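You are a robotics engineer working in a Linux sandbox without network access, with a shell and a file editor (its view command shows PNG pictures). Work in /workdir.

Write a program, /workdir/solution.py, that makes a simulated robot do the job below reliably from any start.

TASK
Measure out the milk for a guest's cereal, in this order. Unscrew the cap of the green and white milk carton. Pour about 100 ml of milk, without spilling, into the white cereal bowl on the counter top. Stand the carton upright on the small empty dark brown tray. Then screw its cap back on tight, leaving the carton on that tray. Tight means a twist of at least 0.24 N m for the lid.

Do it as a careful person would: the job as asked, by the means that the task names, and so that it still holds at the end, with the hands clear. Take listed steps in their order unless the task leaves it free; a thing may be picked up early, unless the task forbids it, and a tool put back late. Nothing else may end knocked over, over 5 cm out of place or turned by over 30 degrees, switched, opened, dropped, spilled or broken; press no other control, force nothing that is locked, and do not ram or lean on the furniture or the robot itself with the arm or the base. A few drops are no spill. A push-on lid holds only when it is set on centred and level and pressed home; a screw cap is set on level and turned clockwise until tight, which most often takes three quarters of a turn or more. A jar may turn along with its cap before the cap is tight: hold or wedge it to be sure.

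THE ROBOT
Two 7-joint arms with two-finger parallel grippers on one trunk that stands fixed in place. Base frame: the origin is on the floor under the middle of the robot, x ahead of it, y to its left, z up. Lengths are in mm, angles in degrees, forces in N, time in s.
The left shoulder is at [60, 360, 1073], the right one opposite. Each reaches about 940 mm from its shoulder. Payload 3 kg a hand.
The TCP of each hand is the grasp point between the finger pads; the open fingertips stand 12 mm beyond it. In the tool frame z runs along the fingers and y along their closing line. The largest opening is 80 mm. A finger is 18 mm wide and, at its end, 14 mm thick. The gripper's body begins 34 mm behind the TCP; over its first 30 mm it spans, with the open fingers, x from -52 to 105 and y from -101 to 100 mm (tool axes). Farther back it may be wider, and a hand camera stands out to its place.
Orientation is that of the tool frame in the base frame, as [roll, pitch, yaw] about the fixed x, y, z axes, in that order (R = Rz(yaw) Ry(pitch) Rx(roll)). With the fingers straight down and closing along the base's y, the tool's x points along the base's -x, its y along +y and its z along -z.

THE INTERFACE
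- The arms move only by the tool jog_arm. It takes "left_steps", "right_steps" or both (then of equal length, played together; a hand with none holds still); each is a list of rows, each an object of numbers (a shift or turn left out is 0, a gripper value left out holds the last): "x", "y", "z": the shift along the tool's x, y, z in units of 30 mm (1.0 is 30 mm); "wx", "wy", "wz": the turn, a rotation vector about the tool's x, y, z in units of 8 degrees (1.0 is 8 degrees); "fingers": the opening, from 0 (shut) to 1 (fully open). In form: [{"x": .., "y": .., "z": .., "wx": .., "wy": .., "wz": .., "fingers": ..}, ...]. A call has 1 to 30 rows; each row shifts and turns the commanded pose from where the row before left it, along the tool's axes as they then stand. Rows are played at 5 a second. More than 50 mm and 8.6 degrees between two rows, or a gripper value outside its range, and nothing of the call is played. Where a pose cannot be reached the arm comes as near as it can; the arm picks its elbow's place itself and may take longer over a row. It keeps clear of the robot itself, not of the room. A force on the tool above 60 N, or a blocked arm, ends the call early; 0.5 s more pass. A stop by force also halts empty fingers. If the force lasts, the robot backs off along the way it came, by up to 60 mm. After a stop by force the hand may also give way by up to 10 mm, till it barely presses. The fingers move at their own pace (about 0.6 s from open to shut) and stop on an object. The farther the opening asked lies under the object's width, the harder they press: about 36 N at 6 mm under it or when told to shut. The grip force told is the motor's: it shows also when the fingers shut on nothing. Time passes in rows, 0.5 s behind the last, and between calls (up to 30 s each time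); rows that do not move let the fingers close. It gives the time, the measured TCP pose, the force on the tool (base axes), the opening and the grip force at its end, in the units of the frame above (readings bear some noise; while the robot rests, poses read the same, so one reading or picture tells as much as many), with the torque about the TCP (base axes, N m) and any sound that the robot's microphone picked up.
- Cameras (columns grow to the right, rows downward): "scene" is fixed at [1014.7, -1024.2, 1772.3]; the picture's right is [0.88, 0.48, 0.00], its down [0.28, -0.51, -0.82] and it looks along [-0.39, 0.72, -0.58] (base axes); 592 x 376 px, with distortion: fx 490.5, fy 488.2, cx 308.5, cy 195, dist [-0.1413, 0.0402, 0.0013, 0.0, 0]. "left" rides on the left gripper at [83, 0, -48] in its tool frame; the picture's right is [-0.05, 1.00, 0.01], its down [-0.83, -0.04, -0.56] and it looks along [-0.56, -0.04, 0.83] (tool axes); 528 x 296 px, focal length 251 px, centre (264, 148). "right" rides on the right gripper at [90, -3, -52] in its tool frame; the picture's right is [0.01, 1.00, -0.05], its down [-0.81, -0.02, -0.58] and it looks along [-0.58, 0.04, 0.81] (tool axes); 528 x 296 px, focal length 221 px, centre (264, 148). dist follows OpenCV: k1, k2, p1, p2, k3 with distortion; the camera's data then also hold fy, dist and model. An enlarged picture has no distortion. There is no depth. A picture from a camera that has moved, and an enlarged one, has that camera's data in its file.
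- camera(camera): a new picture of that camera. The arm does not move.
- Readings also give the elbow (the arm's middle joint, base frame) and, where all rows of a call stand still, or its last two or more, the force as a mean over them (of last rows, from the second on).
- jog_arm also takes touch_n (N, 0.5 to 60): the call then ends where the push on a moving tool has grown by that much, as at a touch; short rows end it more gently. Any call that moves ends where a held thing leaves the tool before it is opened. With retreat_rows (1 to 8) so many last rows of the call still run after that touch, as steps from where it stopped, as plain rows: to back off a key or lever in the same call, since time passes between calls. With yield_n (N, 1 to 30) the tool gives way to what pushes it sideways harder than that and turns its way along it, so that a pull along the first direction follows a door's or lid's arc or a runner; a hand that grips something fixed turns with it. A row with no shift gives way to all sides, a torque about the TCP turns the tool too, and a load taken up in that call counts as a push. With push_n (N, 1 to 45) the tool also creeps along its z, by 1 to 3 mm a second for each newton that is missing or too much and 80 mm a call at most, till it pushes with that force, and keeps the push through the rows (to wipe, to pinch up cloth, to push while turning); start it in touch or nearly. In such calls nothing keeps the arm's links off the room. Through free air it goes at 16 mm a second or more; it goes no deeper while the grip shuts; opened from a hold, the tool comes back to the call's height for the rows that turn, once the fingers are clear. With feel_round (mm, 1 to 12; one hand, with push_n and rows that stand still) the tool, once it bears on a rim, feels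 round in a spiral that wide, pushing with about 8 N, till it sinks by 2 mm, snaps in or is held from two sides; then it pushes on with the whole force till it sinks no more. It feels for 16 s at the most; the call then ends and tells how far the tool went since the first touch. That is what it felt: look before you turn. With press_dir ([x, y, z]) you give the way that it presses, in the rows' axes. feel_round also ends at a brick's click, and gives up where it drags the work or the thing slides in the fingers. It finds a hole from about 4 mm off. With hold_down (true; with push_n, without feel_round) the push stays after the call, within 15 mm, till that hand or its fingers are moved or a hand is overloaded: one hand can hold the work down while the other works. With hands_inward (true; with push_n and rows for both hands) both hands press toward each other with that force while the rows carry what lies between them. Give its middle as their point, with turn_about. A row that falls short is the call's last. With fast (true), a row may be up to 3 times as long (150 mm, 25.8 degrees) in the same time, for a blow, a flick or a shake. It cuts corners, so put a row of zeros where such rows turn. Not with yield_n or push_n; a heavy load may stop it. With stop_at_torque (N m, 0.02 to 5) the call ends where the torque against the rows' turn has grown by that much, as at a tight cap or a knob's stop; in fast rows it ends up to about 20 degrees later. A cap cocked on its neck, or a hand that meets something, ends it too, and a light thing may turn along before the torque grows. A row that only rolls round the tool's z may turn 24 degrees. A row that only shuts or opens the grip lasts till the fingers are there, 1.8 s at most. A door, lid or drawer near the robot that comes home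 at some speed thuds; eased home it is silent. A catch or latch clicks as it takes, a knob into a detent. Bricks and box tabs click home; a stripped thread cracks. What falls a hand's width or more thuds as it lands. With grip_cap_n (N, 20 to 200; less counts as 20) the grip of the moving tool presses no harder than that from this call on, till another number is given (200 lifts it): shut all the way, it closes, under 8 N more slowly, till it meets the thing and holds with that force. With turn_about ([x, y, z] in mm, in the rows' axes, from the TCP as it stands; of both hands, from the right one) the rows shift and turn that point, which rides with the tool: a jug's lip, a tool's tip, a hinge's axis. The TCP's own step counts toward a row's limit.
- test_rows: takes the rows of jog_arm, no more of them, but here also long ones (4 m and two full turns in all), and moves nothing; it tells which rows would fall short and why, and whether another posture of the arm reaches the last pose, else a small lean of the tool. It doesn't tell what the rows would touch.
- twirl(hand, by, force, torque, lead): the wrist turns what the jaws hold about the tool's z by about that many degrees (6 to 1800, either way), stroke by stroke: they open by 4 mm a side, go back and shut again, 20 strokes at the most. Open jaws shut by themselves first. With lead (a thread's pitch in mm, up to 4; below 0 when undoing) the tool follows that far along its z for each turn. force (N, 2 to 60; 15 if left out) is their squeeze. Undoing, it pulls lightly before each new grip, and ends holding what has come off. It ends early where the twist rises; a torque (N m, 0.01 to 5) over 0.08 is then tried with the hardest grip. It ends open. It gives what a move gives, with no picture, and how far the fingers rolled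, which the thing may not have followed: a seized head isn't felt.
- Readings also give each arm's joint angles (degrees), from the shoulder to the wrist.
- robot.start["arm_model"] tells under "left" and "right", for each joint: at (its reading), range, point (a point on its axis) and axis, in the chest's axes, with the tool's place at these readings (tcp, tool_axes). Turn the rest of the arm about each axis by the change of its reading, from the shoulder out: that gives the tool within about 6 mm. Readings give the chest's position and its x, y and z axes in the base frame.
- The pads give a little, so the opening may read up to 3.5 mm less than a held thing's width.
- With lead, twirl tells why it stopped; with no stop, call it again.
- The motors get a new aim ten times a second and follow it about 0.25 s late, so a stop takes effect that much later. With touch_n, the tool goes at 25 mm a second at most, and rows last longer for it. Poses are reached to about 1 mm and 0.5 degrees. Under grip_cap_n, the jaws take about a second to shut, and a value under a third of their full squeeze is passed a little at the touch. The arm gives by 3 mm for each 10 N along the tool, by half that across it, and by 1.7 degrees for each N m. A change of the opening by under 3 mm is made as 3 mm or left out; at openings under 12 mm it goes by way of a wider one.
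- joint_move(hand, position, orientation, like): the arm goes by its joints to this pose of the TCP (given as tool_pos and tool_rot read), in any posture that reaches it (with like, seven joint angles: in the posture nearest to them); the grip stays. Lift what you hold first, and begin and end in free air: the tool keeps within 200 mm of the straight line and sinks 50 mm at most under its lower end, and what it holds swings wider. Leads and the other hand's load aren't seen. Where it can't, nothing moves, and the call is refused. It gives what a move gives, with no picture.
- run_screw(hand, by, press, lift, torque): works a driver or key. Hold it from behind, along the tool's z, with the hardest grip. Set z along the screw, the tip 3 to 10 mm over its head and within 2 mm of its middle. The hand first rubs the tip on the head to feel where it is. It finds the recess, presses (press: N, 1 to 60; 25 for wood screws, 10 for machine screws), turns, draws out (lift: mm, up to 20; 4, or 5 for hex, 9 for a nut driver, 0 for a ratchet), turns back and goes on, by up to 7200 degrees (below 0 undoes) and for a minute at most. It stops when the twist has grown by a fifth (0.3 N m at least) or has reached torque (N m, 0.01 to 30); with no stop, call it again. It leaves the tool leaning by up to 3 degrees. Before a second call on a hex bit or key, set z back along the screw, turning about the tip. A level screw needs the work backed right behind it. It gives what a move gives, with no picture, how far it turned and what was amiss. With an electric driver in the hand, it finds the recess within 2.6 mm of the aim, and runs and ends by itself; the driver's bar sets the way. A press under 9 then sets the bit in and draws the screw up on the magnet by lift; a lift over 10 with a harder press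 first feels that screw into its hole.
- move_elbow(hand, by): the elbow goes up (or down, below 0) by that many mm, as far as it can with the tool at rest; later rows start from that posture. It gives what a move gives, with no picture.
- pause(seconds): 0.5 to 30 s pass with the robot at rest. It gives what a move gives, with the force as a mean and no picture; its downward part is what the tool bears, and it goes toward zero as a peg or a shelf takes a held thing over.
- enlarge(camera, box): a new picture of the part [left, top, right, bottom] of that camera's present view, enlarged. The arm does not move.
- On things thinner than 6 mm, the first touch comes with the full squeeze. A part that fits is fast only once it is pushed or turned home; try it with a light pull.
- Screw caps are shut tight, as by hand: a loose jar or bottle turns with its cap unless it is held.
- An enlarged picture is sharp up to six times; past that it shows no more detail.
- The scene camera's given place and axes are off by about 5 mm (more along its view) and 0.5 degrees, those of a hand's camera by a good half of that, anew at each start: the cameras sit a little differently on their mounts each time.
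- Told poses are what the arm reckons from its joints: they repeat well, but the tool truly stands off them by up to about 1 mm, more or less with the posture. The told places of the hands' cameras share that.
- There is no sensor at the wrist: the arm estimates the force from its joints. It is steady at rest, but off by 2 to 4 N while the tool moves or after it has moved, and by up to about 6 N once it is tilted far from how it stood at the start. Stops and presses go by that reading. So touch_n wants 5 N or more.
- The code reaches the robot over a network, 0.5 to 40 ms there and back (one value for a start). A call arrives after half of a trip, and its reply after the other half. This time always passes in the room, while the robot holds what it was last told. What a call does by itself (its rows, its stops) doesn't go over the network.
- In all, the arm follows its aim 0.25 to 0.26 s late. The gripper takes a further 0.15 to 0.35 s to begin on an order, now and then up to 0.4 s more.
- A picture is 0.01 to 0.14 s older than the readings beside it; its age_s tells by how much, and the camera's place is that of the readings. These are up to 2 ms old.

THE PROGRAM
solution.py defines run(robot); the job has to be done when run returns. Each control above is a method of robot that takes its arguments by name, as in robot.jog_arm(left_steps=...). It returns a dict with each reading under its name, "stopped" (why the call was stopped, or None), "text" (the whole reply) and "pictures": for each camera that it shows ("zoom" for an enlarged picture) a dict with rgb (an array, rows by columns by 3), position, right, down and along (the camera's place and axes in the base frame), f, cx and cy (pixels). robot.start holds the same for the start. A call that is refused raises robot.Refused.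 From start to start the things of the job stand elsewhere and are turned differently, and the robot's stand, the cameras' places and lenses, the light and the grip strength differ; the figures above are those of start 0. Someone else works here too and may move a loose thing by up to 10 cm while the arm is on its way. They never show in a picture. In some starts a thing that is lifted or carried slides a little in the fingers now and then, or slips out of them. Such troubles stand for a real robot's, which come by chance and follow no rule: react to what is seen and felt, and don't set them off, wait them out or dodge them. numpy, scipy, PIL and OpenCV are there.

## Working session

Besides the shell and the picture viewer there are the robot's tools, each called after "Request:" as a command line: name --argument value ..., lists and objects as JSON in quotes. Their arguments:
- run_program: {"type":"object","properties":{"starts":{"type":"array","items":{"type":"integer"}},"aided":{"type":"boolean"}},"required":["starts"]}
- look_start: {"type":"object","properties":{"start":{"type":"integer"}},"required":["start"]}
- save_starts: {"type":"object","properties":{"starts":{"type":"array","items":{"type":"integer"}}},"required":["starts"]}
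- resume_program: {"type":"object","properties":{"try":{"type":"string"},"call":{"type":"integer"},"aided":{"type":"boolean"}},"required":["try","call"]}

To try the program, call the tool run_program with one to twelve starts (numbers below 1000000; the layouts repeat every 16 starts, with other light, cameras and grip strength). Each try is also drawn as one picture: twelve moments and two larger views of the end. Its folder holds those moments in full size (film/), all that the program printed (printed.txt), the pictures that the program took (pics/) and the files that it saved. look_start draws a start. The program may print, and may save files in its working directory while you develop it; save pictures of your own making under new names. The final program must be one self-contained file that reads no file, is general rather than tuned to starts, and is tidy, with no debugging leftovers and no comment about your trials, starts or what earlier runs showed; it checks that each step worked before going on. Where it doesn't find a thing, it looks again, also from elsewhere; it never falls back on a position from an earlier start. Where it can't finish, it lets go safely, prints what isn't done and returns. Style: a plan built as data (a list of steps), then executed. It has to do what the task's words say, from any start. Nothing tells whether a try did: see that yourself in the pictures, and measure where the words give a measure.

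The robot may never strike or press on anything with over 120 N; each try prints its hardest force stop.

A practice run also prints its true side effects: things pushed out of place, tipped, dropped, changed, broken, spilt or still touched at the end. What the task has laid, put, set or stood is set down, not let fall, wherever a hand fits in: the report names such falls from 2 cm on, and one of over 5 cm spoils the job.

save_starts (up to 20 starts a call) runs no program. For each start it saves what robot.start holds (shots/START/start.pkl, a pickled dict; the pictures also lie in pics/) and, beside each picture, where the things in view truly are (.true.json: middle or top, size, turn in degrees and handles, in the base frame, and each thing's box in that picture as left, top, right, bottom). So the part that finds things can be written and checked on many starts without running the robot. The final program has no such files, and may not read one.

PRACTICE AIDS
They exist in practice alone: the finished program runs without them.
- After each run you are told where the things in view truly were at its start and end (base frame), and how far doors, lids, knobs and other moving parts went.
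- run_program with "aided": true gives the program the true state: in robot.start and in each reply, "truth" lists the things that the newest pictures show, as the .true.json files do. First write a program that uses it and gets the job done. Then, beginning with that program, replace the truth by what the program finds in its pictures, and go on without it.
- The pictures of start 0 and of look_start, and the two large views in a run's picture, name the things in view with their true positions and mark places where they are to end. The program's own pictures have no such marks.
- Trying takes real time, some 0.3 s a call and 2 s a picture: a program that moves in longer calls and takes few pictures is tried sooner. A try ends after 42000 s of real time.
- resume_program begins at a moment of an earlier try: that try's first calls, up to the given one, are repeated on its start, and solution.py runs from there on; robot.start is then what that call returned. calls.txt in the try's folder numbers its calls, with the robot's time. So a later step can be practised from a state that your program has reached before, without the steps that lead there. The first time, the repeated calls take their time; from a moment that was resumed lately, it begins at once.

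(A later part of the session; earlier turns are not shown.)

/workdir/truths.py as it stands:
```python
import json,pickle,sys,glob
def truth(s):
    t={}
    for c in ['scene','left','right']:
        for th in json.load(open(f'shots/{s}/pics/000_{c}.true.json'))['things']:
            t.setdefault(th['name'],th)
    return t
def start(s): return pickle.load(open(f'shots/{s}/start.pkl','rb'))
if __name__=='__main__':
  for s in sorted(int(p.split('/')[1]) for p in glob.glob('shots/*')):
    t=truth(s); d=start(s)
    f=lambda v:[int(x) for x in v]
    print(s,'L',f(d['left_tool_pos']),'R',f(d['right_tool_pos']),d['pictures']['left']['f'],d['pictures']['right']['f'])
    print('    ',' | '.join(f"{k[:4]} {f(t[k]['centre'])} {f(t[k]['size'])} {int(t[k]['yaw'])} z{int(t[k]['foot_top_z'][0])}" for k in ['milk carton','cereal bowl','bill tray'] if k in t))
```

View /workdir/pics/m_left0.png

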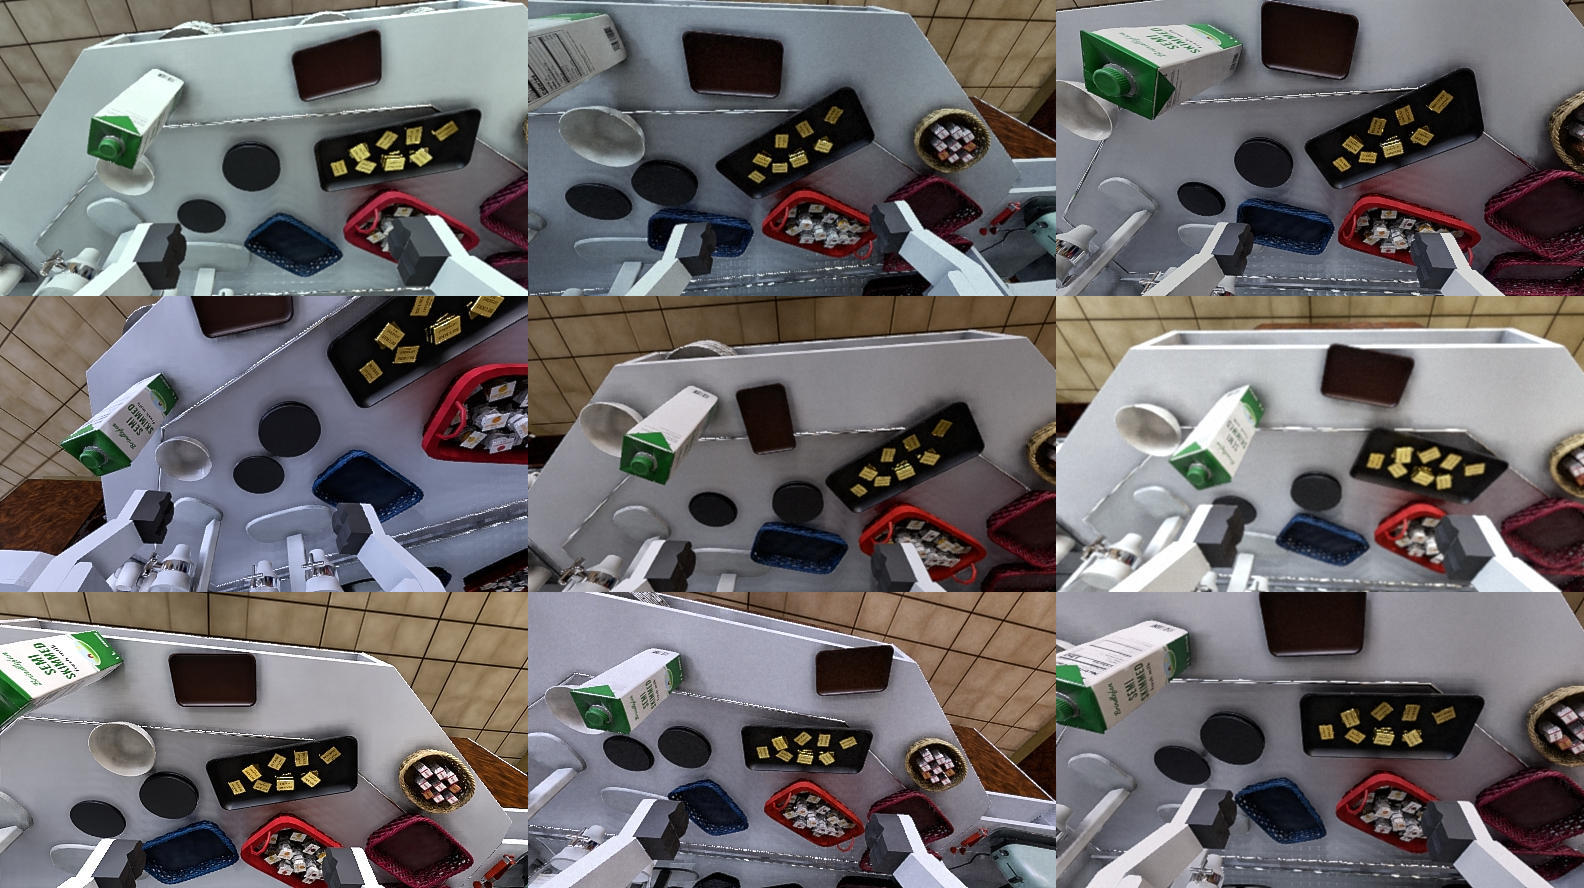

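View /workdir/pics/m_scene1.png

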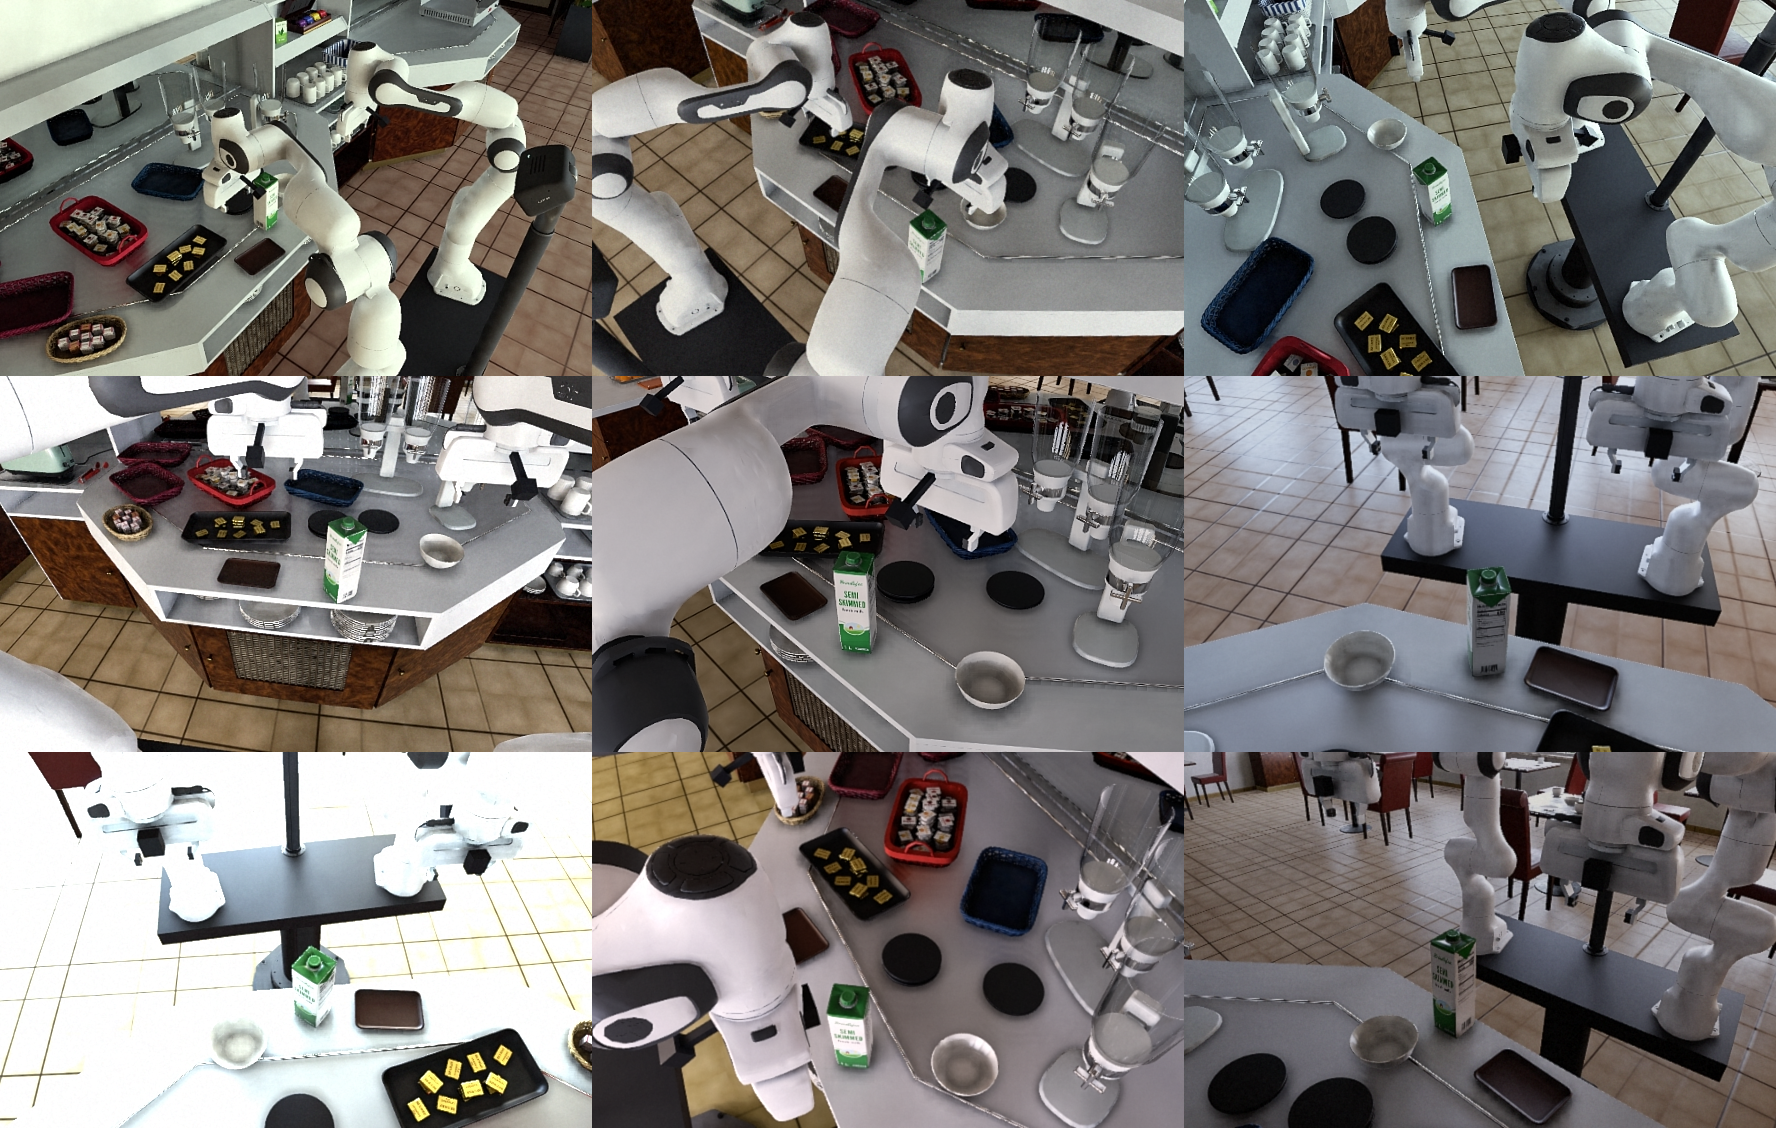

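View /workdir/pics/m_right1.png

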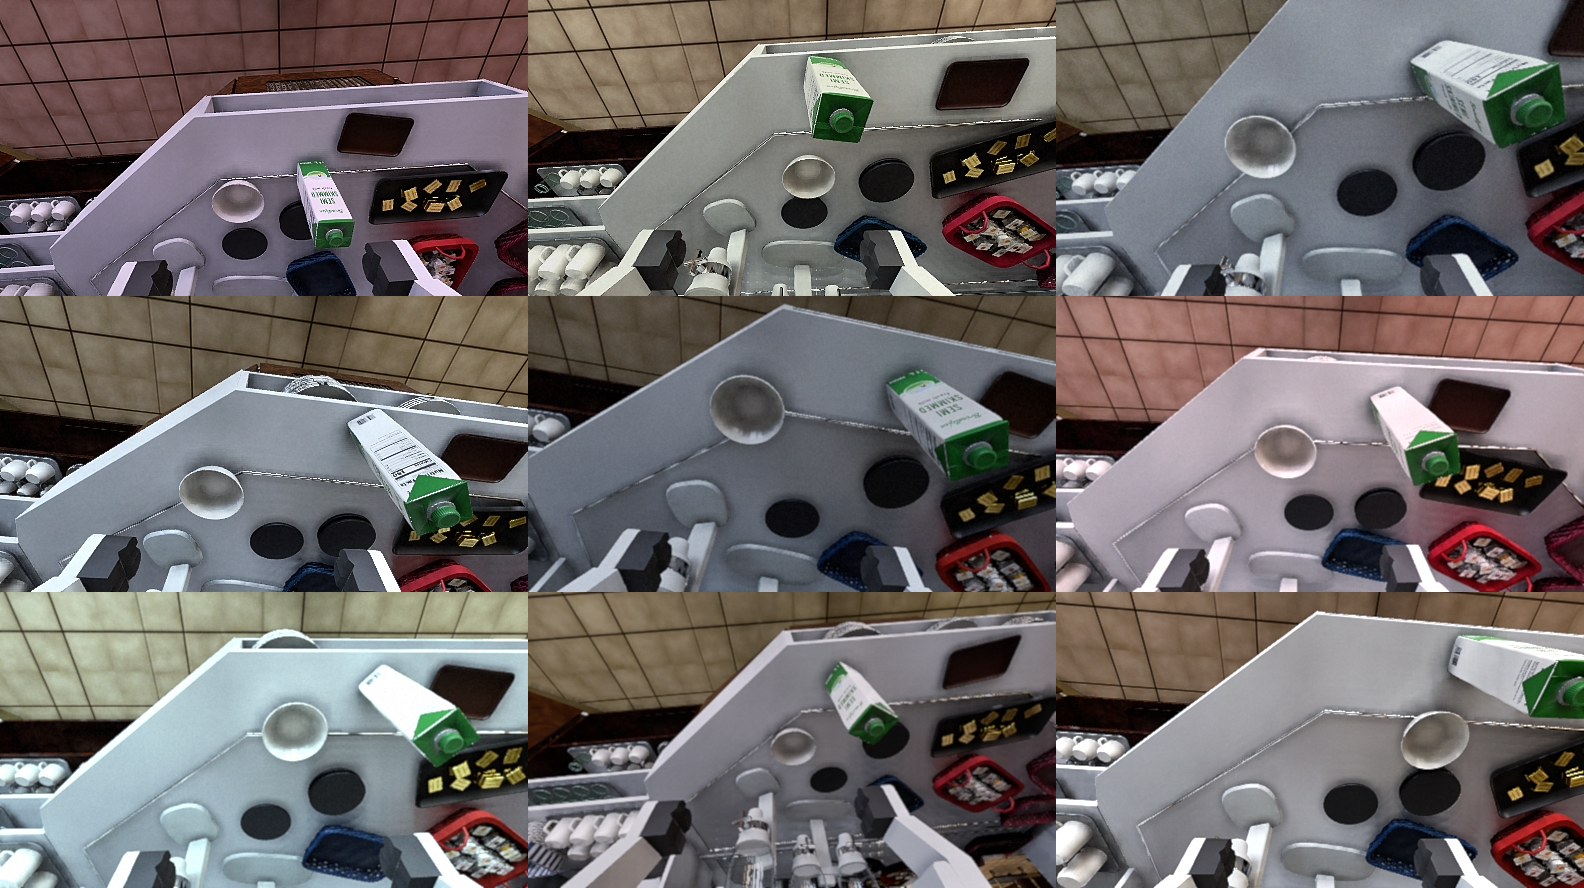

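```bash
mkdir -p /workdir/dev && cd /workdir/dev && cat > kin.py <<'E'
import math
import numpy as np
from scipy.spatial.transform import Rotation as Rot

UP = np.array([0.0, 0.0, 1.0])

def unit(v):
    v = np.asarray(v, float)
    return v / np.linalg.norm(v)

def turn(axis, degrees):
    x, y, z = axis
    a = math.radians(degrees)
    c, s = math.cos(a), math.sin(a)
    k = 1 - c
    return np.array([[c + x*x*k, x*y*k - z*s, x*z*k + y*s],
                     [y*x*k + z*s, c + y*y*k, y*z*k - x*s],
                     [z*x*k - y*s, z*y*k + x*s, c + z*z*k]])

def rotvec(R):
    return Rot.from_matrix(R).as_rotvec(degrees=True)

def heading(deg):
    return np.array([math.cos(math.radians(deg)), math.sin(math.radians(deg)), 0.0])

DOWN = np.diag([-1.0, 1.0, -1.0])
def tool_down(yaw):
    return turn(UP, yaw) @ DOWN

def tool_level(yaw, camera_up=True, pitch=0.0):
    z = heading(yaw); x = UP if camera_up else -UP
    R = np.column_stack([x, np.cross(z, x), z])
    return turn(heading(yaw + 90), pitch) @ R

class Kin:
    def __init__(self, start, hand):
        m = start["arm_model"][hand]
        C = np.array(start["chest axes"], float).T
        o = np.array(start["chest position"], float)
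        self.at = np.array(m["at"], float)
        self.lo, self.hi = np.array(m["range"], float).T
        self.points = np.array(m["point"]) @ C.T + o
        self.axes = np.array([unit(C @ a) for a in m["axis"]])
        self.tcp = C @ m["tcp"] + o
        self.R = Rot.from_matrix(C @ np.array(m["tool_axes"]).T).as_matrix()

    def fk(self, q):
        R, t = np.eye(3), np.zeros(3)
        P, A = np.empty((7, 3)), np.empty((7, 3))
        for i in range(7):
            P[i] = R @ self.points[i] + t
            A[i] = R @ self.axes[i]
            R = R @ turn(self.axes[i], q[i] - self.at[i])
            t = P[i] - R @ self.points[i]
        return R @ self.tcp + t, R @ self.R, P, A

    def jac(self, p, P, A, scale=300.0):
        return np.vstack([np.cross(A, p - P).T / scale, A.T])

    def ik(self, pos, R, q, iters=60):
        q = np.array(q, float)
        for _ in range(iters):
            p, Rq, P, A = self.fk(q)
            e = np.r_[(pos - p) / 300.0, np.radians(rotvec(R @ Rq.T))]
            if np.abs(e).max() < 5e-4:
                return q
            J = self.jac(p, P, A)
            dq = np.degrees(J.T @ np.linalg.solve(J @ J.T + 1e-3 * np.eye(6), e))
            dq *= min(1.0, 25.0 / np.abs(dq).max())
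            q = np.clip(q + dq, self.lo, self.hi)
        return None

    def margin(self, q):
        return np.minimum(q - self.lo, self.hi - q).min()
E
cat > study1.py <<'E'
import sys; sys.path.insert(0,'/workdir'); import os; os.chdir('/workdir')
from truths import *; from kin import *
np.set_printoptions(precision=0,suppress=True,linewidth=200)
d=start(5); K={h:Kin(d,h) for h in ('left','right')}
for s in (1,2):
    e=start(s)
    for h in K: print(h,K[h].fk(e[h+'_joint angles'])[0]-e[h+'_tool_pos'])
rng=np.random.default_rng(0)
k=K['right']
for up in (True,False):
  for yaw in (-30,0,22,60,90):
    sols=[]
    for i in range(60):
        q=k.ik(np.array([590,-70,985.]),tool_level(yaw,up),rng.uniform(k.lo,k.hi))
        if q is not None and abs(q[0])<120 and k.fk(q)[2][3][2]>1050: sols.append(q)
    sols.sort(key=lambda q:-k.margin(q))
    print(up,yaw,len(sols))
    for q in sols[:3]:
        P=k.fk(q)[2]; print('   ',q,round(k.margin(q)),'elbow',P[3],'wrist',P[4])
E
python3 study1.py
```

```text
left [ 0. -0. -0.]
right [ 0.  1. -0.]
left [0. 0. 0.]
right [-0. -0.  1.]
True -30 21
    [ 85.  29. -41. 123. -90.  68. -32.] 51 elbow [ 132. -156. 1318.] wrist [ 388.   -7. 1060.]
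    [ 86.  30. -42. 123. -90.  67. -32.] 51 elbow [ 131. -155. 1317.] wrist [ 388.   -7. 1060.]
    [ 92.  33. -49. 123. -87.  63. -32.] 51 elbow [ 114. -140. 1308.] wrist [ 387.   -7. 1060.]
True 0 15
    [ -77.  -32.  115.  134. -129.   48.   -3.] 35 elbow [  89. -150. 1322.] wrist [ 383.  -74. 1073.]
    [ -85.  -25.  123.  135. -131.   54.   -7.] 33 elbow [ 112. -179. 1340.] wrist [ 383.  -81. 1072.]
    [  76.   17.  -38.  136. -134.   61.  -14.] 30 elbow [ 146. -220. 1356.] wrist [ 383.  -91. 1071.]
True 22 1
    [ -62.  -83.  100.  135. -163.   40.   71.] 1 elbow [ -16.  -43. 1099.] wrist [ 367.  -71. 1014.]
True 60 15
    [-55.  55.  77. 130. 121.  31.  -8.] 43 elbow [ 279. -535. 1240.] wrist [ 497. -255. 1072.]
    [-37.  25.  55. 134. 127.  55.  10.] 37 elbow [ 241. -410. 1340.] wrist [ 473. -241. 1072.]
    [-27.  20.  45. 135. 129.  59.  14.] 35 elbow [ 232. -382. 1350.] wrist [ 469. -239. 1071.]
True 90 12
    [-32.  33.  46. 122.  85.  66.  34.] 52 elbow [ 277. -426. 1308.] wrist [ 541. -277. 1058.]
    [-42.  40.  58. 122.  78.  58.  35.] 52 elbow [ 283. -466. 1287.] wrist [ 540. -277. 1057.]
    [ 24.  25. -16. 122. 102.  90.  35.] 52 elbow [ 255. -297. 1327.] wrist [ 540. -277. 1057.]
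False -30 4
    [ -25.   79.   79.  130. -164.  132.  111.] 0 elbow [ 378. -417. 1118.] wrist [ 370.  -38. 1017.]
    [ -23.   70.   77.  129. -153.  129.  119.] 0 elbow [ 371. -402. 1162.] wrist [ 372.  -33. 1028.]
    [ -23.   70.   77.  129. -153.  129.  119.] 0 elbow [ 371. -402. 1162.] wrist [ 372.  -33. 1028.]
False 0 6
    [ -70.  -46.  106.  132. -127.   38. -174.] 35 elbow [  49. -104. 1275.] wrist [ 383.  -60. 1072.]
    [ -64.  -76.   97.  126. -131.   16. -148.] 23 elbow [  -1.  -46. 1140.] wrist [ 383.  -23. 1059.]
    [  86.   20.  -48.  135. -132.   58. -191.] 18 elbow [ 132. -202. 1350.] wrist [ 383.  -87. 1071.]
False 22 2
    [ -63.  -75.  101.  135. -162.   42. -117.] 2 elbow [  -6.  -47. 1138.] wrist [ 369.  -75. 1025.]
    [ -75.  -35.  109.  138. -164.   54. -156.] 0 elbow [  83. -142. 1315.] wrist [ 384. -114. 1065.]
False 60 15
    [ -13.   17.   31.  135.  131.   63. -163.] 33 elbow [ 223. -354. 1356.] wrist [ 465. -237. 1069.]
    [  -5.   15.   23.  136.  131.   65. -162.] 33 elbow [ 219. -342. 1358.] wrist [ 463. -236. 1069.]
    [ -55.   55.   77.  130.  121.   31. -188.] 21 elbow [ 279. -535. 1241.] wrist [ 497. -255. 1072.]
False 90 13
    [ -10.   25.   21.  122.   93.   77. -147.] 52 elbow [ 267. -366. 1325.] wrist [ 542. -277. 1059.]
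    [ -38.   37.   53.  122.   81.   62. -146.] 52 elbow [ 281. -448. 1297.] wrist [ 541. -277. 1058.]
    [ -39.   38.   55.  122.   80.   60. -146.] 52 elbow [ 282. -455. 1293.] wrist [ 540. -277. 1058.]
```

```bash
cd /workdir/dev && cat > exlib.py <<'E'
import pickle
from PIL import Image
class Rig:
    def __init__(s, robot):
        s.robot = robot; s.r = robot.start; s.n = 0; s.pics = []
        st = robot.start if 'arm_model' in robot.start else START
        s.K = {h: Kin(st, h) for h in ('left', 'right')}
    def pose(s, h):
        return np.array(s.r[h+'_tool_pos'], float), Rot.from_euler('xyz', s.r[h+'_tool_rot'], degrees=True).as_matrix()
    def q(s, h): return np.array(s.r[h+'_joint angles'], float)
    def call(s, name, show=None, **kw):
        r = getattr(s.robot, name)(**kw); s.n += 1
        if 'left_tool_pos' in r or 'right_tool_pos' in r: s.r = {**s.r, **r}
        if show:
            h = show
            extra = [l for l in r['text'].split('\n') if not l.startswith(('left_', 'right_', 'chest', 'time'))]
            print(s.n, name, h[0], 't', r.get('time'), r.get(h+'_tool_pos'), r.get(h+'_tool_rot'), 'F', r.get(h+'_ft_force'), 'T', r.get(h+'_wrist_torque'), 'gap', r.get(h+'_finger_gap'), r.get(h+'_grasp_force'), 'q', [int(round(x)) for x in r.get(h+'_joint angles', [])], r.get('stopped') or '', extra or '')
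        return r
    def rows(s, h, poses, fingers=None):
        p, R = s.pose(h); out = []
        for p1, R1 in poses:
            d = R.T @ (p1 - p) / 30; w = rotvec(R.T @ R1) / 8
            row = dict(zip(('x','y','z','wx','wy','wz'), map(float, np.r_[d, w])))
            if fingers is not None: row['fingers'] = fingers
            out.append(row); p, R = p1, R1
        return out
    def play(s, h, rows, **kw):
        for i in range(0, len(rows), 30):
            r = s.call('jog_arm', show=h, **{h+'_steps': rows[i:i+30]}, **kw)
            if r['stopped']: break
        return r
    def line(s, h, pos, R=None, step=30, deg=7, fingers=None, **kw):
        p0, R0 = s.pose(h); pos = np.array(pos, float); R = R0 if R is None else R
        w = rotvec(R @ R0.T); n = max(1, math.ceil(max(np.linalg.norm(pos-p0)/step, np.linalg.norm(w)/deg)))
        poses = [(p0+(pos-p0)*i/n, Rot.from_rotvec(w*i/n, degrees=True).as_matrix() @ R0) for i in range(1, n+1)]
        return s.play(h, s.rows(h, poses, fingers), **kw)
    def jm(s, h, pos, R, like):
        return s.call('joint_move', show=h, hand=h, position=list(map(float,pos)), orientation=list(map(float,Rot.from_matrix(R).as_euler('xyz', degrees=True))), like=list(map(float,like)))
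    def save(s, name, p, r):
        pickle.dump({'pic': p, 'r': {k: v for k, v in s.r.items() if k != 'pictures'}, 'truth': r.get('truth')}, open(name+'.pkl', 'wb'))
    def cam(s, c, name):
        r = s.call('camera', camera=c); p = r['pictures'][c]; s.save(name, p, r); s.truth = {t['name']: t for t in r.get('truth') or []}; return p
    def zoom(s, c, pic, point, radius, name):
        u, v = proj(pic, point); d = np.dot(np.array(point)-pic['position'], pic['along']); k = radius*pic['f']/d
        H, W = pic['rgb'].shape[:2]
        box = [int(max(0,u-k)), int(max(0,v-k)), int(min(W,u+k)), int(min(H,v+k))]
        r = s.call('enlarge', camera=c, box=box); p = r['pictures']['zoom']; s.save(name, p, r); return p
def proj(p, X):
    d = np.array(X, float) - p['position']; z = d @ p['along']
    return np.stack([p['cx'] + p['f']*(d @ p['right'])/z, p['cy'] + p.get('fy', p['f'])*(d @ p['down'])/z], -1)
E
cat > mk.sh <<'E'
#!/bin/bash
# usage: mk.sh experiment.py
cd /workdir/dev
python3 - <<'P' > /tmp/st.py
import pickle
d=pickle.load(open('/workdir/shots/0/start.pkl','rb'))
print('START=',{k:d[k] for k in ('arm_model','chest axes','chest position')})
P
cat kin.py /tmp/st.py exlib.py $1 > /workdir/solution.py
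E
chmod +x mk.sh
cat > e1.py <<'E'
def run(robot):
    g = Rig(robot)
    T = {t['name']: t for t in robot.start['truth']}
    cap = np.array(T['lid']['centre']); car = T['milk carton']; z0 = car['foot_top_z'][0]
    bowl = np.array(T['cereal bowl']['centre'])
    r = g.line('right', bowl + [-130, -30, 290], turn([0,1,0], 10) @ DOWN)
    print(r.keys(), r['pictures'].keys())
    p = g.cam('right', 'bowl0'); z = g.zoom('right', p, bowl, 100, 'bowl0z'); print({k: v for k, v in z.items() if k != 'rgb'}, z['rgb'].shape)
    g.line('left', [400, 380, 1350])
    g.line('right', [420, -300, 1300], DOWN)
    yaw = -30; R = tool_level(yaw); G = np.array([cap[0], cap[1], z0 + 105]) - 6*heading(yaw)
    pre = G - 110*heading(yaw)
    g.jm('right', pre + [0,0,150], R, [60, 10, -30, 120, -90, 68, -32])
    g.line('right', pre, R)
    g.cam('right', 'pre'); g.cam('scene', 'pre_s')
    g.line('right', G, R, step=10)
    g.cam('right', 'at')
    g.play('right', [{'fingers': 0}, {}, {}, {}])
    g.cam('right', 'held'); print(g.truth.get('milk carton'))
    for a in (-40, 50):
        g.line('left', cap + [0,0,60], tool_down(a))
        p = g.cam('left', f'cap{a}'); g.zoom('left', p, cap, 55, f'cap{a}z')
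    g.line('left', cap + [0,0,60], tool_down(-40), fingers=0.55)
    g.line('left', cap + [0,0,6], tool_down(-40), step=8)
    p = g.cam('left', 'oncap'); g.zoom('left', p, cap, 35, 'oncapz')
    p = g.cam('scene', 'oncap_s'); g.zoom('scene', p, cap - [0,0,60], 200, 'oncap_sz')
E
./mk.sh e1.py
```

```text
(no output)
```

Request:
run_program --starts '[0]' --aided true

```text
start 0: the program ran to its end; ended at 30 s after 25 calls; force stops 0; side effects: open milk is still touched; picture: runs/002_start0/film.png
truly, at the start (base frame, mm): milk carton middle [582.0, -145.0, 1000.0], turned -30.0 degrees; cereal bowl middle [772.0, -278.0, 913.0], turned 79.0 degrees; bill tray middle [554.0, 214.0, 890.0], turned -77.0 degrees; lid middle [582.0, -145.0, 1115.0], turned -30.0 degrees
truly, at the end (base frame, mm): milk carton middle [581.0, -146.0, 1000.0], turned -30.0 degrees; cereal bowl middle [772.0, -278.0, 913.0], turned 79.0 degrees; bill tray middle [554.0, 214.0, 890.0], turned -77.0 degrees; lid middle [581.0, -145.0, 1115.0], turned -30.0 degrees; hopper lid middle [790.0, 24.0, 910.0], turned -49.0 degrees; hopper lid middle [790.0, 24.0, 894.0], turned -49.0 degrees; hopper lid middle [979.0, -141.0, 894.0], turned -83.0 degrees; single dispenser knob middle [916.0, -434.0, 1076.0], turned to -0.0 degrees (shut 0.0, open 360.0)
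truly, parts that move: single dispenser knob turns from 0 (shut) to 360 (open) degrees: -0 at the start, -0 to -0 on the way, -0 at the end
528, 3)
4 jog_arm l t 5.0 [400.8, 380.2, 1350.2] [-179.9, 0.0, 180.0] F [0.1, -1.5, -0.5] T [0.03, -0.01, -0.01] gap 79.9 0.0 q [17, -34, -12, 108, -7, 104, 5]  ["left joints allow a turn about the tool's z of: [320.0, -130.0]"]
5 jog_arm r t 7.5 [419.9, -299.9, 1300.9] [-179.9, 0.2, -179.8] F [0.4, 1.3, 2.3] T [-0.14, 0.12, -0.02] gap 79.9 0.0 q [5, -32, 3, 116, 2, 96, 8]  ["right joints allow a turn about the tool's z of: [200.0, -310.0]"]
6 joint_move r t 10.6 [481.1, -87.1, 1139.2] [148.0, -89.9, 1.9] F [0.3, 2.3, 0.0] T [0.01, 0.05, 0.02] gap 79.9 0.1 q [74, -7, -16, 139, -93, 90, -48]  
7 jog_arm r t 12.3 [482.3, -86.3, 988.5] [-49.0, -89.8, -160.9] F [2.2, 3.0, 1.4] T [0.12, 0.28, -0.02] gap 79.9 0.0 q [71, 13, -15, 139, -91, 86, -28]  ["right joints allow a turn about the tool's z of: [140.0, -180.0]"]
10 jog_arm r t 15.2 [577.0, -143.0, 988.6] [-52.8, -90.0, -157.2] F [0.9, 3.2, 1.6] T [-0.01, 0.42, 0.01] gap 79.9 0.2 q [65, 16, -24, 135, -103, 76, -28]  ["right joints allow a turn about the tool's z of: [140.0, -180.0]"]
12 jog_arm r t 16.9 [576.8, -142.8, 989.1] [13.8, -90.0, 136.2] F [1.7, 2.6, 2.1] T [0.17, 0.42, -0.16] gap 65.9 36.2 q [65, 16, -23, 135, -103, 76, -28]  ["right joints allow a turn about the tool's z of: [140.0, -180.0]"]
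{'name': 'milk carton', 'centre': [581.0, -146.0, 1000.0], 'size': [69.0, 69.0, 233.0], 'yaw': -30.0, 'tilt': 0, 'foot_top_z': [884.0, 1117.0]}
14 jog_arm l t 21.5 [581.7, -144.2, 1176.5] [179.8, -0.1, 139.9] F [-0.4, 1.2, -1.4] T [-0.14, -0.16, 0.03] gap 79.9 0.0 q [39, 40, 10, 45, -7, 96, 6]  ["left joints allow a turn about the tool's z of: [220.0, -120.0]"]
17 jog_arm l t 24.7 [582.1, -145.6, 1174.8] [-179.9, -0.5, -129.9] F [-0.2, -0.2, 0.2] T [-0.12, -0.21, -0.06] gap 79.9 0.0 q [44, 39, -1, 46, 1, 95, 94]  ["left joints allow a turn about the tool's z of: [310.0, -30.0]"]
20 jog_arm l t 28.1 [581.9, -146.0, 1174.6] [179.8, 0.0, 139.7] F [-0.6, -0.6, -0.1] T [0.03, -0.03, -0.28] gap 44.0 0.0 q [39, 40, 11, 46, -7, 95, 6]  ["left joints allow a turn about the tool's z of: [220.0, -120.0]"]
21 jog_arm l t 30.0 [582.2, -144.8, 1120.9] [179.8, 0.0, 140.4] F [-1.0, 1.4, 0.7] T [-0.27, -0.15, 0.05] gap 44.0 0.1 q [37, 35, 11, 61, -6, 84, 7]  ["left joints allow a turn about the tool's z of: [220.0, -120.0]"]
```

```bash
cd /workdir/runs/002_start0; ls . pics film; head -c 1800 printed.txt; cat calls.txt | cut -c1-200 | head -8
cat > /workdir/dev/mont.py <<'E'
import sys,pickle,numpy as np
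from PIL import Image, ImageDraw
def load(f):
    if f.endswith('.pkl'): return Image.fromarray(pickle.load(open(f,'rb'))['pic']['rgb'])
    return Image.open(f).convert('RGB')
def mont(ims,out,cols,w,labels=None):
    h=int(max(w*i.height/i.width for i in ims)); h=min(h,w)
    M=Image.new('RGB',(w*cols,h*((len(ims)+cols-1)//cols)))
    for k,i in enumerate(ims):
        s=min(w/i.width,h/i.height); i=i.resize((int(i.width*s),int(i.height*s)),Image.LANCZOS)
        if labels: ImageDraw.Draw(i).text((3,3),labels[k],fill=(255,0,0))
        M.paste(i,((k%cols)*w,(k//cols)*h))
    M.save(out)
if __name__=='__main__':
    fs=sys.argv[3:]
    mont([load(f) for f in fs],'/workdir/pics/m.png',int(sys.argv[1]),int(sys.argv[2]),[f[-28:] for f in fs])
E
python3 /workdir/dev/mont.py 3 500 bowl0z.pkl cap-40z.pkl cap50z.pkl oncapz.pkl oncap_sz.pkl held.pkl
```

```text
.:
at.pkl
bowl0.pkl
bowl0z.pkl
calls.txt
cap-40.pkl
cap-40z.pkl
cap50.pkl
cap50z.pkl
film
film.png
held.pkl
oncap.pkl
oncap_s.pkl
oncap_sz.pkl
oncapz.pkl
pics
pre.pkl
pre_s.pkl
printed.txt
solution.py

film:
00_0s.png
01_7s.png
02_7s.png
03_12s.png
04_12s.png
05_22s.png
06_22s.png
07_28s.png
08_28s.png
09_30s.png
10_30s.png
11_30s.png

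pics:
000_left.json
000_left.png
000_right.json
000_right.png
000_scene.json
000_scene.png
002_right.json
002_right.png
003_zoom.json
003_zoom.png
009_right.json
009_right.png
010_scene.json
010_scene.png
012_right.json
012_right.png
014_right.json
014_right.png
017_left.json
017_left.png
018_zoom.json
018_zoom.png
020_left.json
020_left.png
021_zoom.json
021_zoom.png
025_left.json
025_left.png
026_zoom.json
026_zoom.png
027_scene.json
027_scene.png
028_zoom.json
028_zoom.png
1 jog_arm r t 2.1 [640.9, -308.0, 1203.8] [179.9, -10.0, 180.0] F [1.0, 0.3, 1.2] T [-0.01, 0.18, 0.01] gap 79.9 0.0 q [3, 12, 2, 82, 1, 96, 5]  ["right joints allow a turn about the tool's z of: [110.0, -210.0]"]
dict_keys(['stopped', 'text', 'time', 'left_tool_pos', 'left_tool_rot', 'left_ft_force', 'left_wrist_torque', 'left_finger_gap', 'left_grasp_force', 'left_joint angles', 'left_elbow', 'right_tool_pos', 'right_tool_rot', 'right_ft_force', 'right_wrist_torque', 'right_finger_gap', 'right_grasp_force', 'right_joint angles', 'right_elbow', "right joints allow a turn about the tool's z of", 'chest position', 'chest axes', 'truth', 'pictures']) dict_keys([])
{'position': array([ 561.7, -311.1, 1270.7]), 'right': array([-0.002 ,  0.9987,  0.0504]), 'down': array([ 0.9034, -0.0198,  0.4285]), 'along': array([ 0.4289,  0.0464, -0.9022]), 'f': 610.6, 'cx': 243.3, 'cy': 96.8, 'age_s': 0.045} (296, 528, 3)
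4 jog_arm l t 5.0 [400.8, 380.2, 1350.2] [-179.9, 0.0, 180.0] F [0.1, -1.5, -0.5] T [0.03, -0.01, -0.01] gap 79.9 0.0 q [17, -34, -12, 108, -7, 104, 5]  ["left joints allow a turn about the tool's z of: [320.0, -130.0]"]
5 jog_arm r t 7.5 [419.9, -299.9, 1300.9] [-179.9, 0.2, -179.8] F [0.4, 1.3, 2.3] T [-0.14, 0.12, -0.02] gap 79.9 0.0 q [5, -32, 3, 116, 2, 96, 8]  ["right joints allow a turn about the tool's z of: [200.0, -310.0]"]
6 joint_move r t 10.6 [481.1, -87.1, 1139.2] [148.0, -89.9, 1.9] F [0.3, 2.3, 0.0] T [0.01, 0.05, 0.02] gap 79.9 0.1 q [74, -7, -16, 139, -93, 90, -48]  
7 jog_arm r t 12.3 [482.3, -86.3, 988.5] [-49.0, -89.8, -160.9] F [2.2, 3.0, 1.4] T [1 2.1 s jog_arm
2 2.2 s camera
3 2.2 s enlarge
4 5.0 s jog_arm
5 7.5 s jog_arm
6 10.6 s joint_move
7 12.3 s jog_arm
8 12.4 s camera
```

View /workdir/pics/m.png

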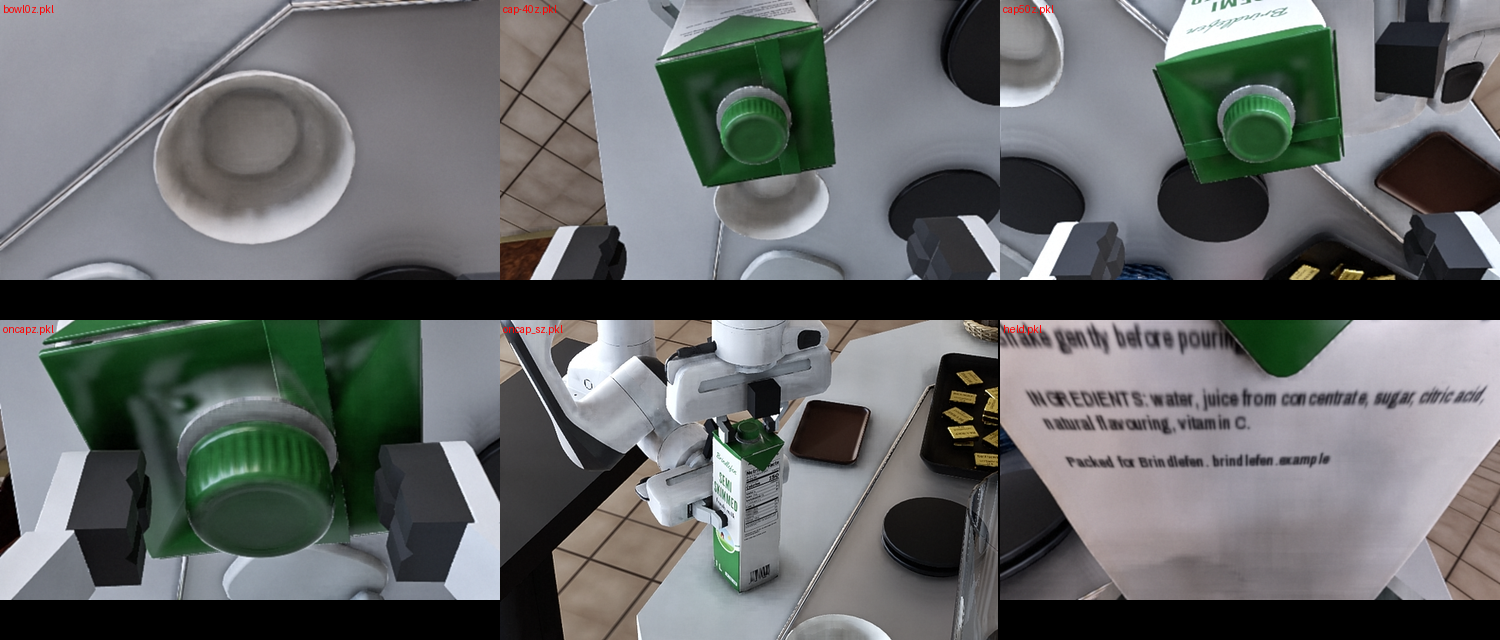

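```bash
cd /workdir/dev && sed -i "s/('left_', 'right_', 'chest', 'time')/('left_', 'right_', 'chest', 'time', 'left joints', 'right joints')/" exlib.py && sed -i '1i import warnings; warnings.simplefilter("ignore")' exlib.py && cat > e2.py <<'E'
def run(robot):
    g = Rig(robot)
    cap = np.array([581, -145.3, 1115.])
    g.line('left', cap + [0,0,3], tool_down(-40), step=8)
    r = g.call('twirl', show='left', hand='left', by=-720, force=30, lead=-3)
    print([k for k in r if not k.startswith(('left_','right_'))])
    p = g.cam('left', 'a'); g.zoom('left', p, cap, 35, 'az'); print(g.truth.get('lid'), g.truth.get('milk carton'))
    P, R = g.pose('left')
    g.line('left', P + [0,0,8], step=2, touch_n=8)
    p = g.cam('left', 'b'); g.zoom('left', p, cap, 35, 'bz'); print(g.truth.get('lid'), g.truth.get('milk carton'))
    g.line('left', P + [0,0,40], step=5, touch_n=8)
    p = g.cam('left', 'c'); g.zoom('left', p, cap, 35, 'cz'); print(g.truth.get('lid'), g.truth.get('milk carton'))
    p = g.cam('scene', 's'); g.zoom('scene', p, cap, 60, 'sz')
E
./mk.sh e2.py
```

```text
(no output)
```

Request:
resume_program --try "runs/002_start0" --call 25 --aided true

```text
start 0: the program ran to its end; ended at 65 s after 12 calls; force stops 0; side effects: open milk is still touched; open milk/cap is still touched; picture: runs/003_start0/film.png
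truly, at the start (base frame, mm): milk carton middle [582.0, -145.0, 1000.0], turned -30.0 degrees; cereal bowl middle [772.0, -278.0, 913.0], turned 79.0 degrees; bill tray middle [554.0, 214.0, 890.0], turned -77.0 degrees; lid middle [582.0, -145.0, 1115.0], turned -30.0 degrees
truly, at the end (base frame, mm): milk carton middle [581.0, -146.0, 1000.0], turned -30.0 degrees; cereal bowl middle [772.0, -278.0, 913.0], turned 79.0 degrees; bill tray middle [554.0, 214.0, 890.0], turned -77.0 degrees; lid middle [581.0, -146.0, 1162.0], turned -108.0 degrees; hopper lid middle [790.0, 24.0, 910.0], turned -49.0 degrees; hopper lid middle [790.0, 24.0, 894.0], turned -49.0 degrees; hopper lid middle [979.0, -141.0, 894.0], turned -83.0 degrees
truly, parts that move: single dispenser knob turns from 0 (shut) to 360 (open) degrees: -0 at the start, -0 to -0 on the way, -0 at the end
1 jog_arm l t 30.9 [581.4, -145.4, 1118.1] [-179.7, -0.2, 139.8] F [-1.3, 0.8, 1.4] T [-0.21, -0.09, -0.12] gap 44.0 0.0 q [37, 35, 11, 62, -6, 84, 7]  
2 twirl l t 61.0 [581.0, -145.7, 1125.9] [-179.7, -0.2, -119.5] F [-1.0, 0.0, -1.3] T [-0.18, -0.09, -0.18] gap 26.6 27.6 q [46, 34, -2, 61, 2, 84, 104] it has come off its thread and is still held ['fingers rolled: -281.0', 'strokes: 4', 'stopped: it has come off its thread and is still held']
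['stopped', 'text', 'time', 'chest position', 'chest axes', 'fingers rolled', 'strokes', 'truth', 'pictures']
{'name': 'lid', 'centre': [581.0, -146.0, 1122.0], 'size': [27.0, 27.0, 11.0], 'yaw': -108.0, 'tilt': 0, 'foot_top_z': [1117.0, 1128.0]} {'name': 'milk carton', 'centre': [581.0, -146.0, 1000.0], 'size': [69.0, 69.0, 233.0], 'yaw': -30.0, 'tilt': 0, 'foot_top_z': [884.0, 1117.0]}
5 jog_arm l t 62.4 [580.7, -145.6, 1134.1] [-179.7, -0.2, -119.5] F [0.2, 0.3, -1.5] T [-0.03, -0.05, -0.02] gap 26.3 35.4 q [46, 35, -2, 59, 2, 86, 104]  
{'name': 'lid', 'centre': [581.0, -146.0, 1131.0], 'size': [27.0, 27.0, 11.0], 'yaw': -108.0, 'tilt': 0, 'foot_top_z': [1125.0, 1136.0]} {'name': 'milk carton', 'centre': [581.0, -146.0, 1000.0], 'size': [69.0, 69.0, 233.0], 'yaw': -30.0, 'tilt': 0, 'foot_top_z': [884.0, 1117.0]}
8 jog_arm l t 64.5 [581.4, -145.5, 1166.4] [-179.6, -0.2, -119.5] F [0.0, 0.8, -0.8] T [-0.12, -0.14, -0.04] gap 26.3 35.3 q [45, 37, -2, 51, 2, 92, 104]  
{'name': 'lid', 'centre': [581.0, -146.0, 1162.0], 'size': [27.0, 27.0, 11.0], 'yaw': -108.0, 'tilt': 0, 'foot_top_z': [1157.0, 1168.0]} {'name': 'milk carton', 'centre': [581.0, -146.0, 1000.0], 'size': [69.0, 69.0, 233.0], 'yaw': -30.0, 'tilt': 0, 'foot_top_z': [884.0, 1117.0]}
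```

```bash
cd /workdir/runs/003_start0; cat calls.txt | tail -13| tr '\n' ';'; python3 /workdir/dev/mont.py 2 528 az.pkl bz.pkl cz.pkl sz.pkl
```

```text
25 30.1 s enlarge;26 30.9 s jog_arm;27 61.0 s twirl;28 61.0 s camera;29 61.1 s enlarge;30 62.4 s jog_arm;31 62.5 s camera;32 62.5 s enlarge;33 64.5 s jog_arm;34 64.5 s camera;35 64.5 s enlarge;36 64.6 s camera;37 64.6 s enlarge;
```

View /workdir/pics/m.png

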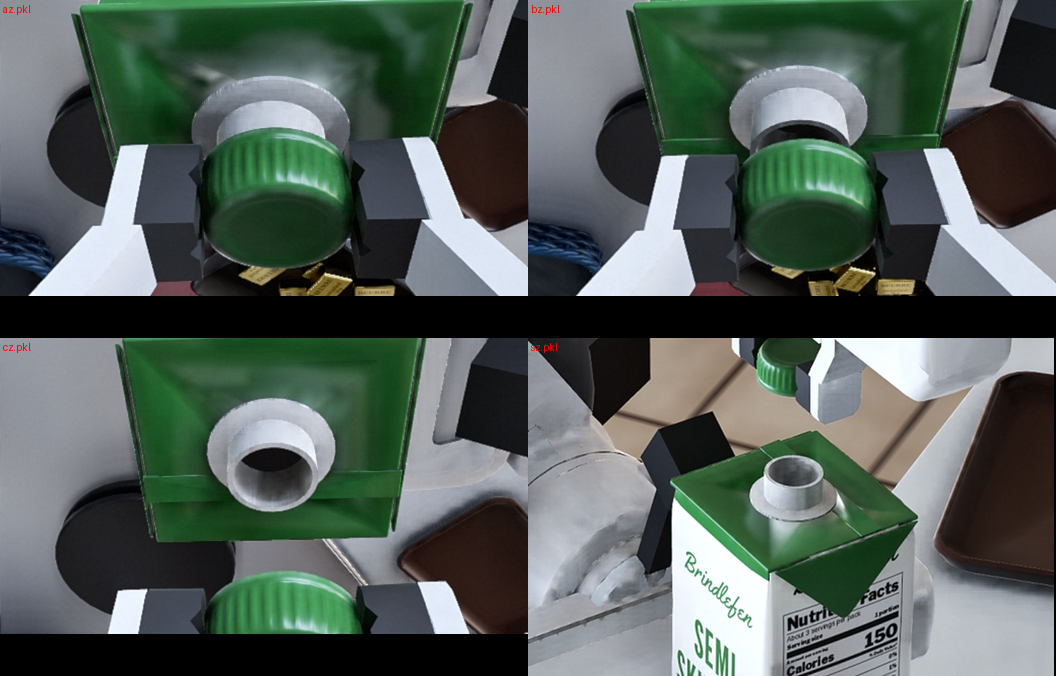

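```bash
cd /workdir/dev && python3 - <<'E'
s=open('exlib.py').read()
s=s.replace("box = [int(max(0,u-k)), int(max(0,v-k)), int(min(W,u+k)), int(min(H,v+k))]","box = [int(max(0,u-k*W/H)), int(max(0,v-k)), int(min(W,u+k*W/H)), int(min(H,v+k))]")
s+='''
def look_pose(g, h, pic, eye, target):
    p, R = g.pose(h)
    C = R.T @ np.column_stack([pic['right'], pic['down'], pic['along']]); o = R.T @ (pic['position'] - p)
    a = unit(np.array(target, float) - eye); r = unit(np.cross(UP, a))
    Rt = Rot.from_matrix(np.column_stack([r, np.cross(a, r), a]) @ C.T).as_matrix()
    return np.array(eye) - Rt @ o, Rt
'''
open('exlib.py','w').write(s)
E
cat > e3.py <<'E'
def run(robot):
    g = Rig(robot)
    bowl = np.array([772, -278, 915.])
    P, R = g.pose('left')
    g.line('left', [540, 50, 1260], tool_down(-40))
    p = g.cam('left', 'a')
    g.call('pause', show='right', seconds=1)
    P, R = g.pose('right'); R0 = tool_level(-30)
    g.line('right', P + [0,0,40], R0, step=10)
    g.call('pause', show='right', seconds=1)
    g.line('right', P + [0,0,30], R0, step=3)
    g.call('pause', show='right', seconds=1)
    g.line('right', P + [0,0,40], R0, step=3)
    g.call('pause', show='right', seconds=1)
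    psi = -45; d = heading(psi + 90); R0 = tool_level(psi); neck = np.array([128, 0, 5.])
    def pose(t):
        R = turn(heading(psi), -t) @ R0
        xy = bowl - 15*d - 128*max(math.sin(math.radians(t)), 0.85)*d - 5*heading(psi) - 20*d*max(0, 1 - t/50)
        return np.array([xy[0], xy[1], 1018.]), R
    g.line('right', pose(0)[0] + [0,0,10], R0, step=20)
    g.line('left', *look_pose(g, 'left', p, np.array([660, -20, 1260.]), bowl + [0,0,40]))
    g.play('right', g.rows('right', [pose(t) for t in range(3, 46, 3)]))
    p = g.cam('left', 'b'); ps = g.cam('scene', 's')
    for t in range(48, 93, 2):
        g.play('right', g.rows('right', [pose(t)]))
        r = g.call('pause', seconds=1)
        print('      ', r['right_ft_force'], r['right_wrist_torque'], [l for l in r['text'].split('\n') if 'sound' in l or 'hear' in l])
        g.zoom('left', p, bowl + [0,0,50], 120, f'z{t}')
    g.zoom('scene', ps, bowl + [0,0,50], 150, 'sz')
    g.play('right', g.rows('right', [pose(t) for t in range(90, -1, -6)]))
    g.call('pause', show='right', seconds=1)
    g.zoom('left', p, bowl, 80, 'end')
E
./mk.sh e3.py
```

```text
(no output)
```

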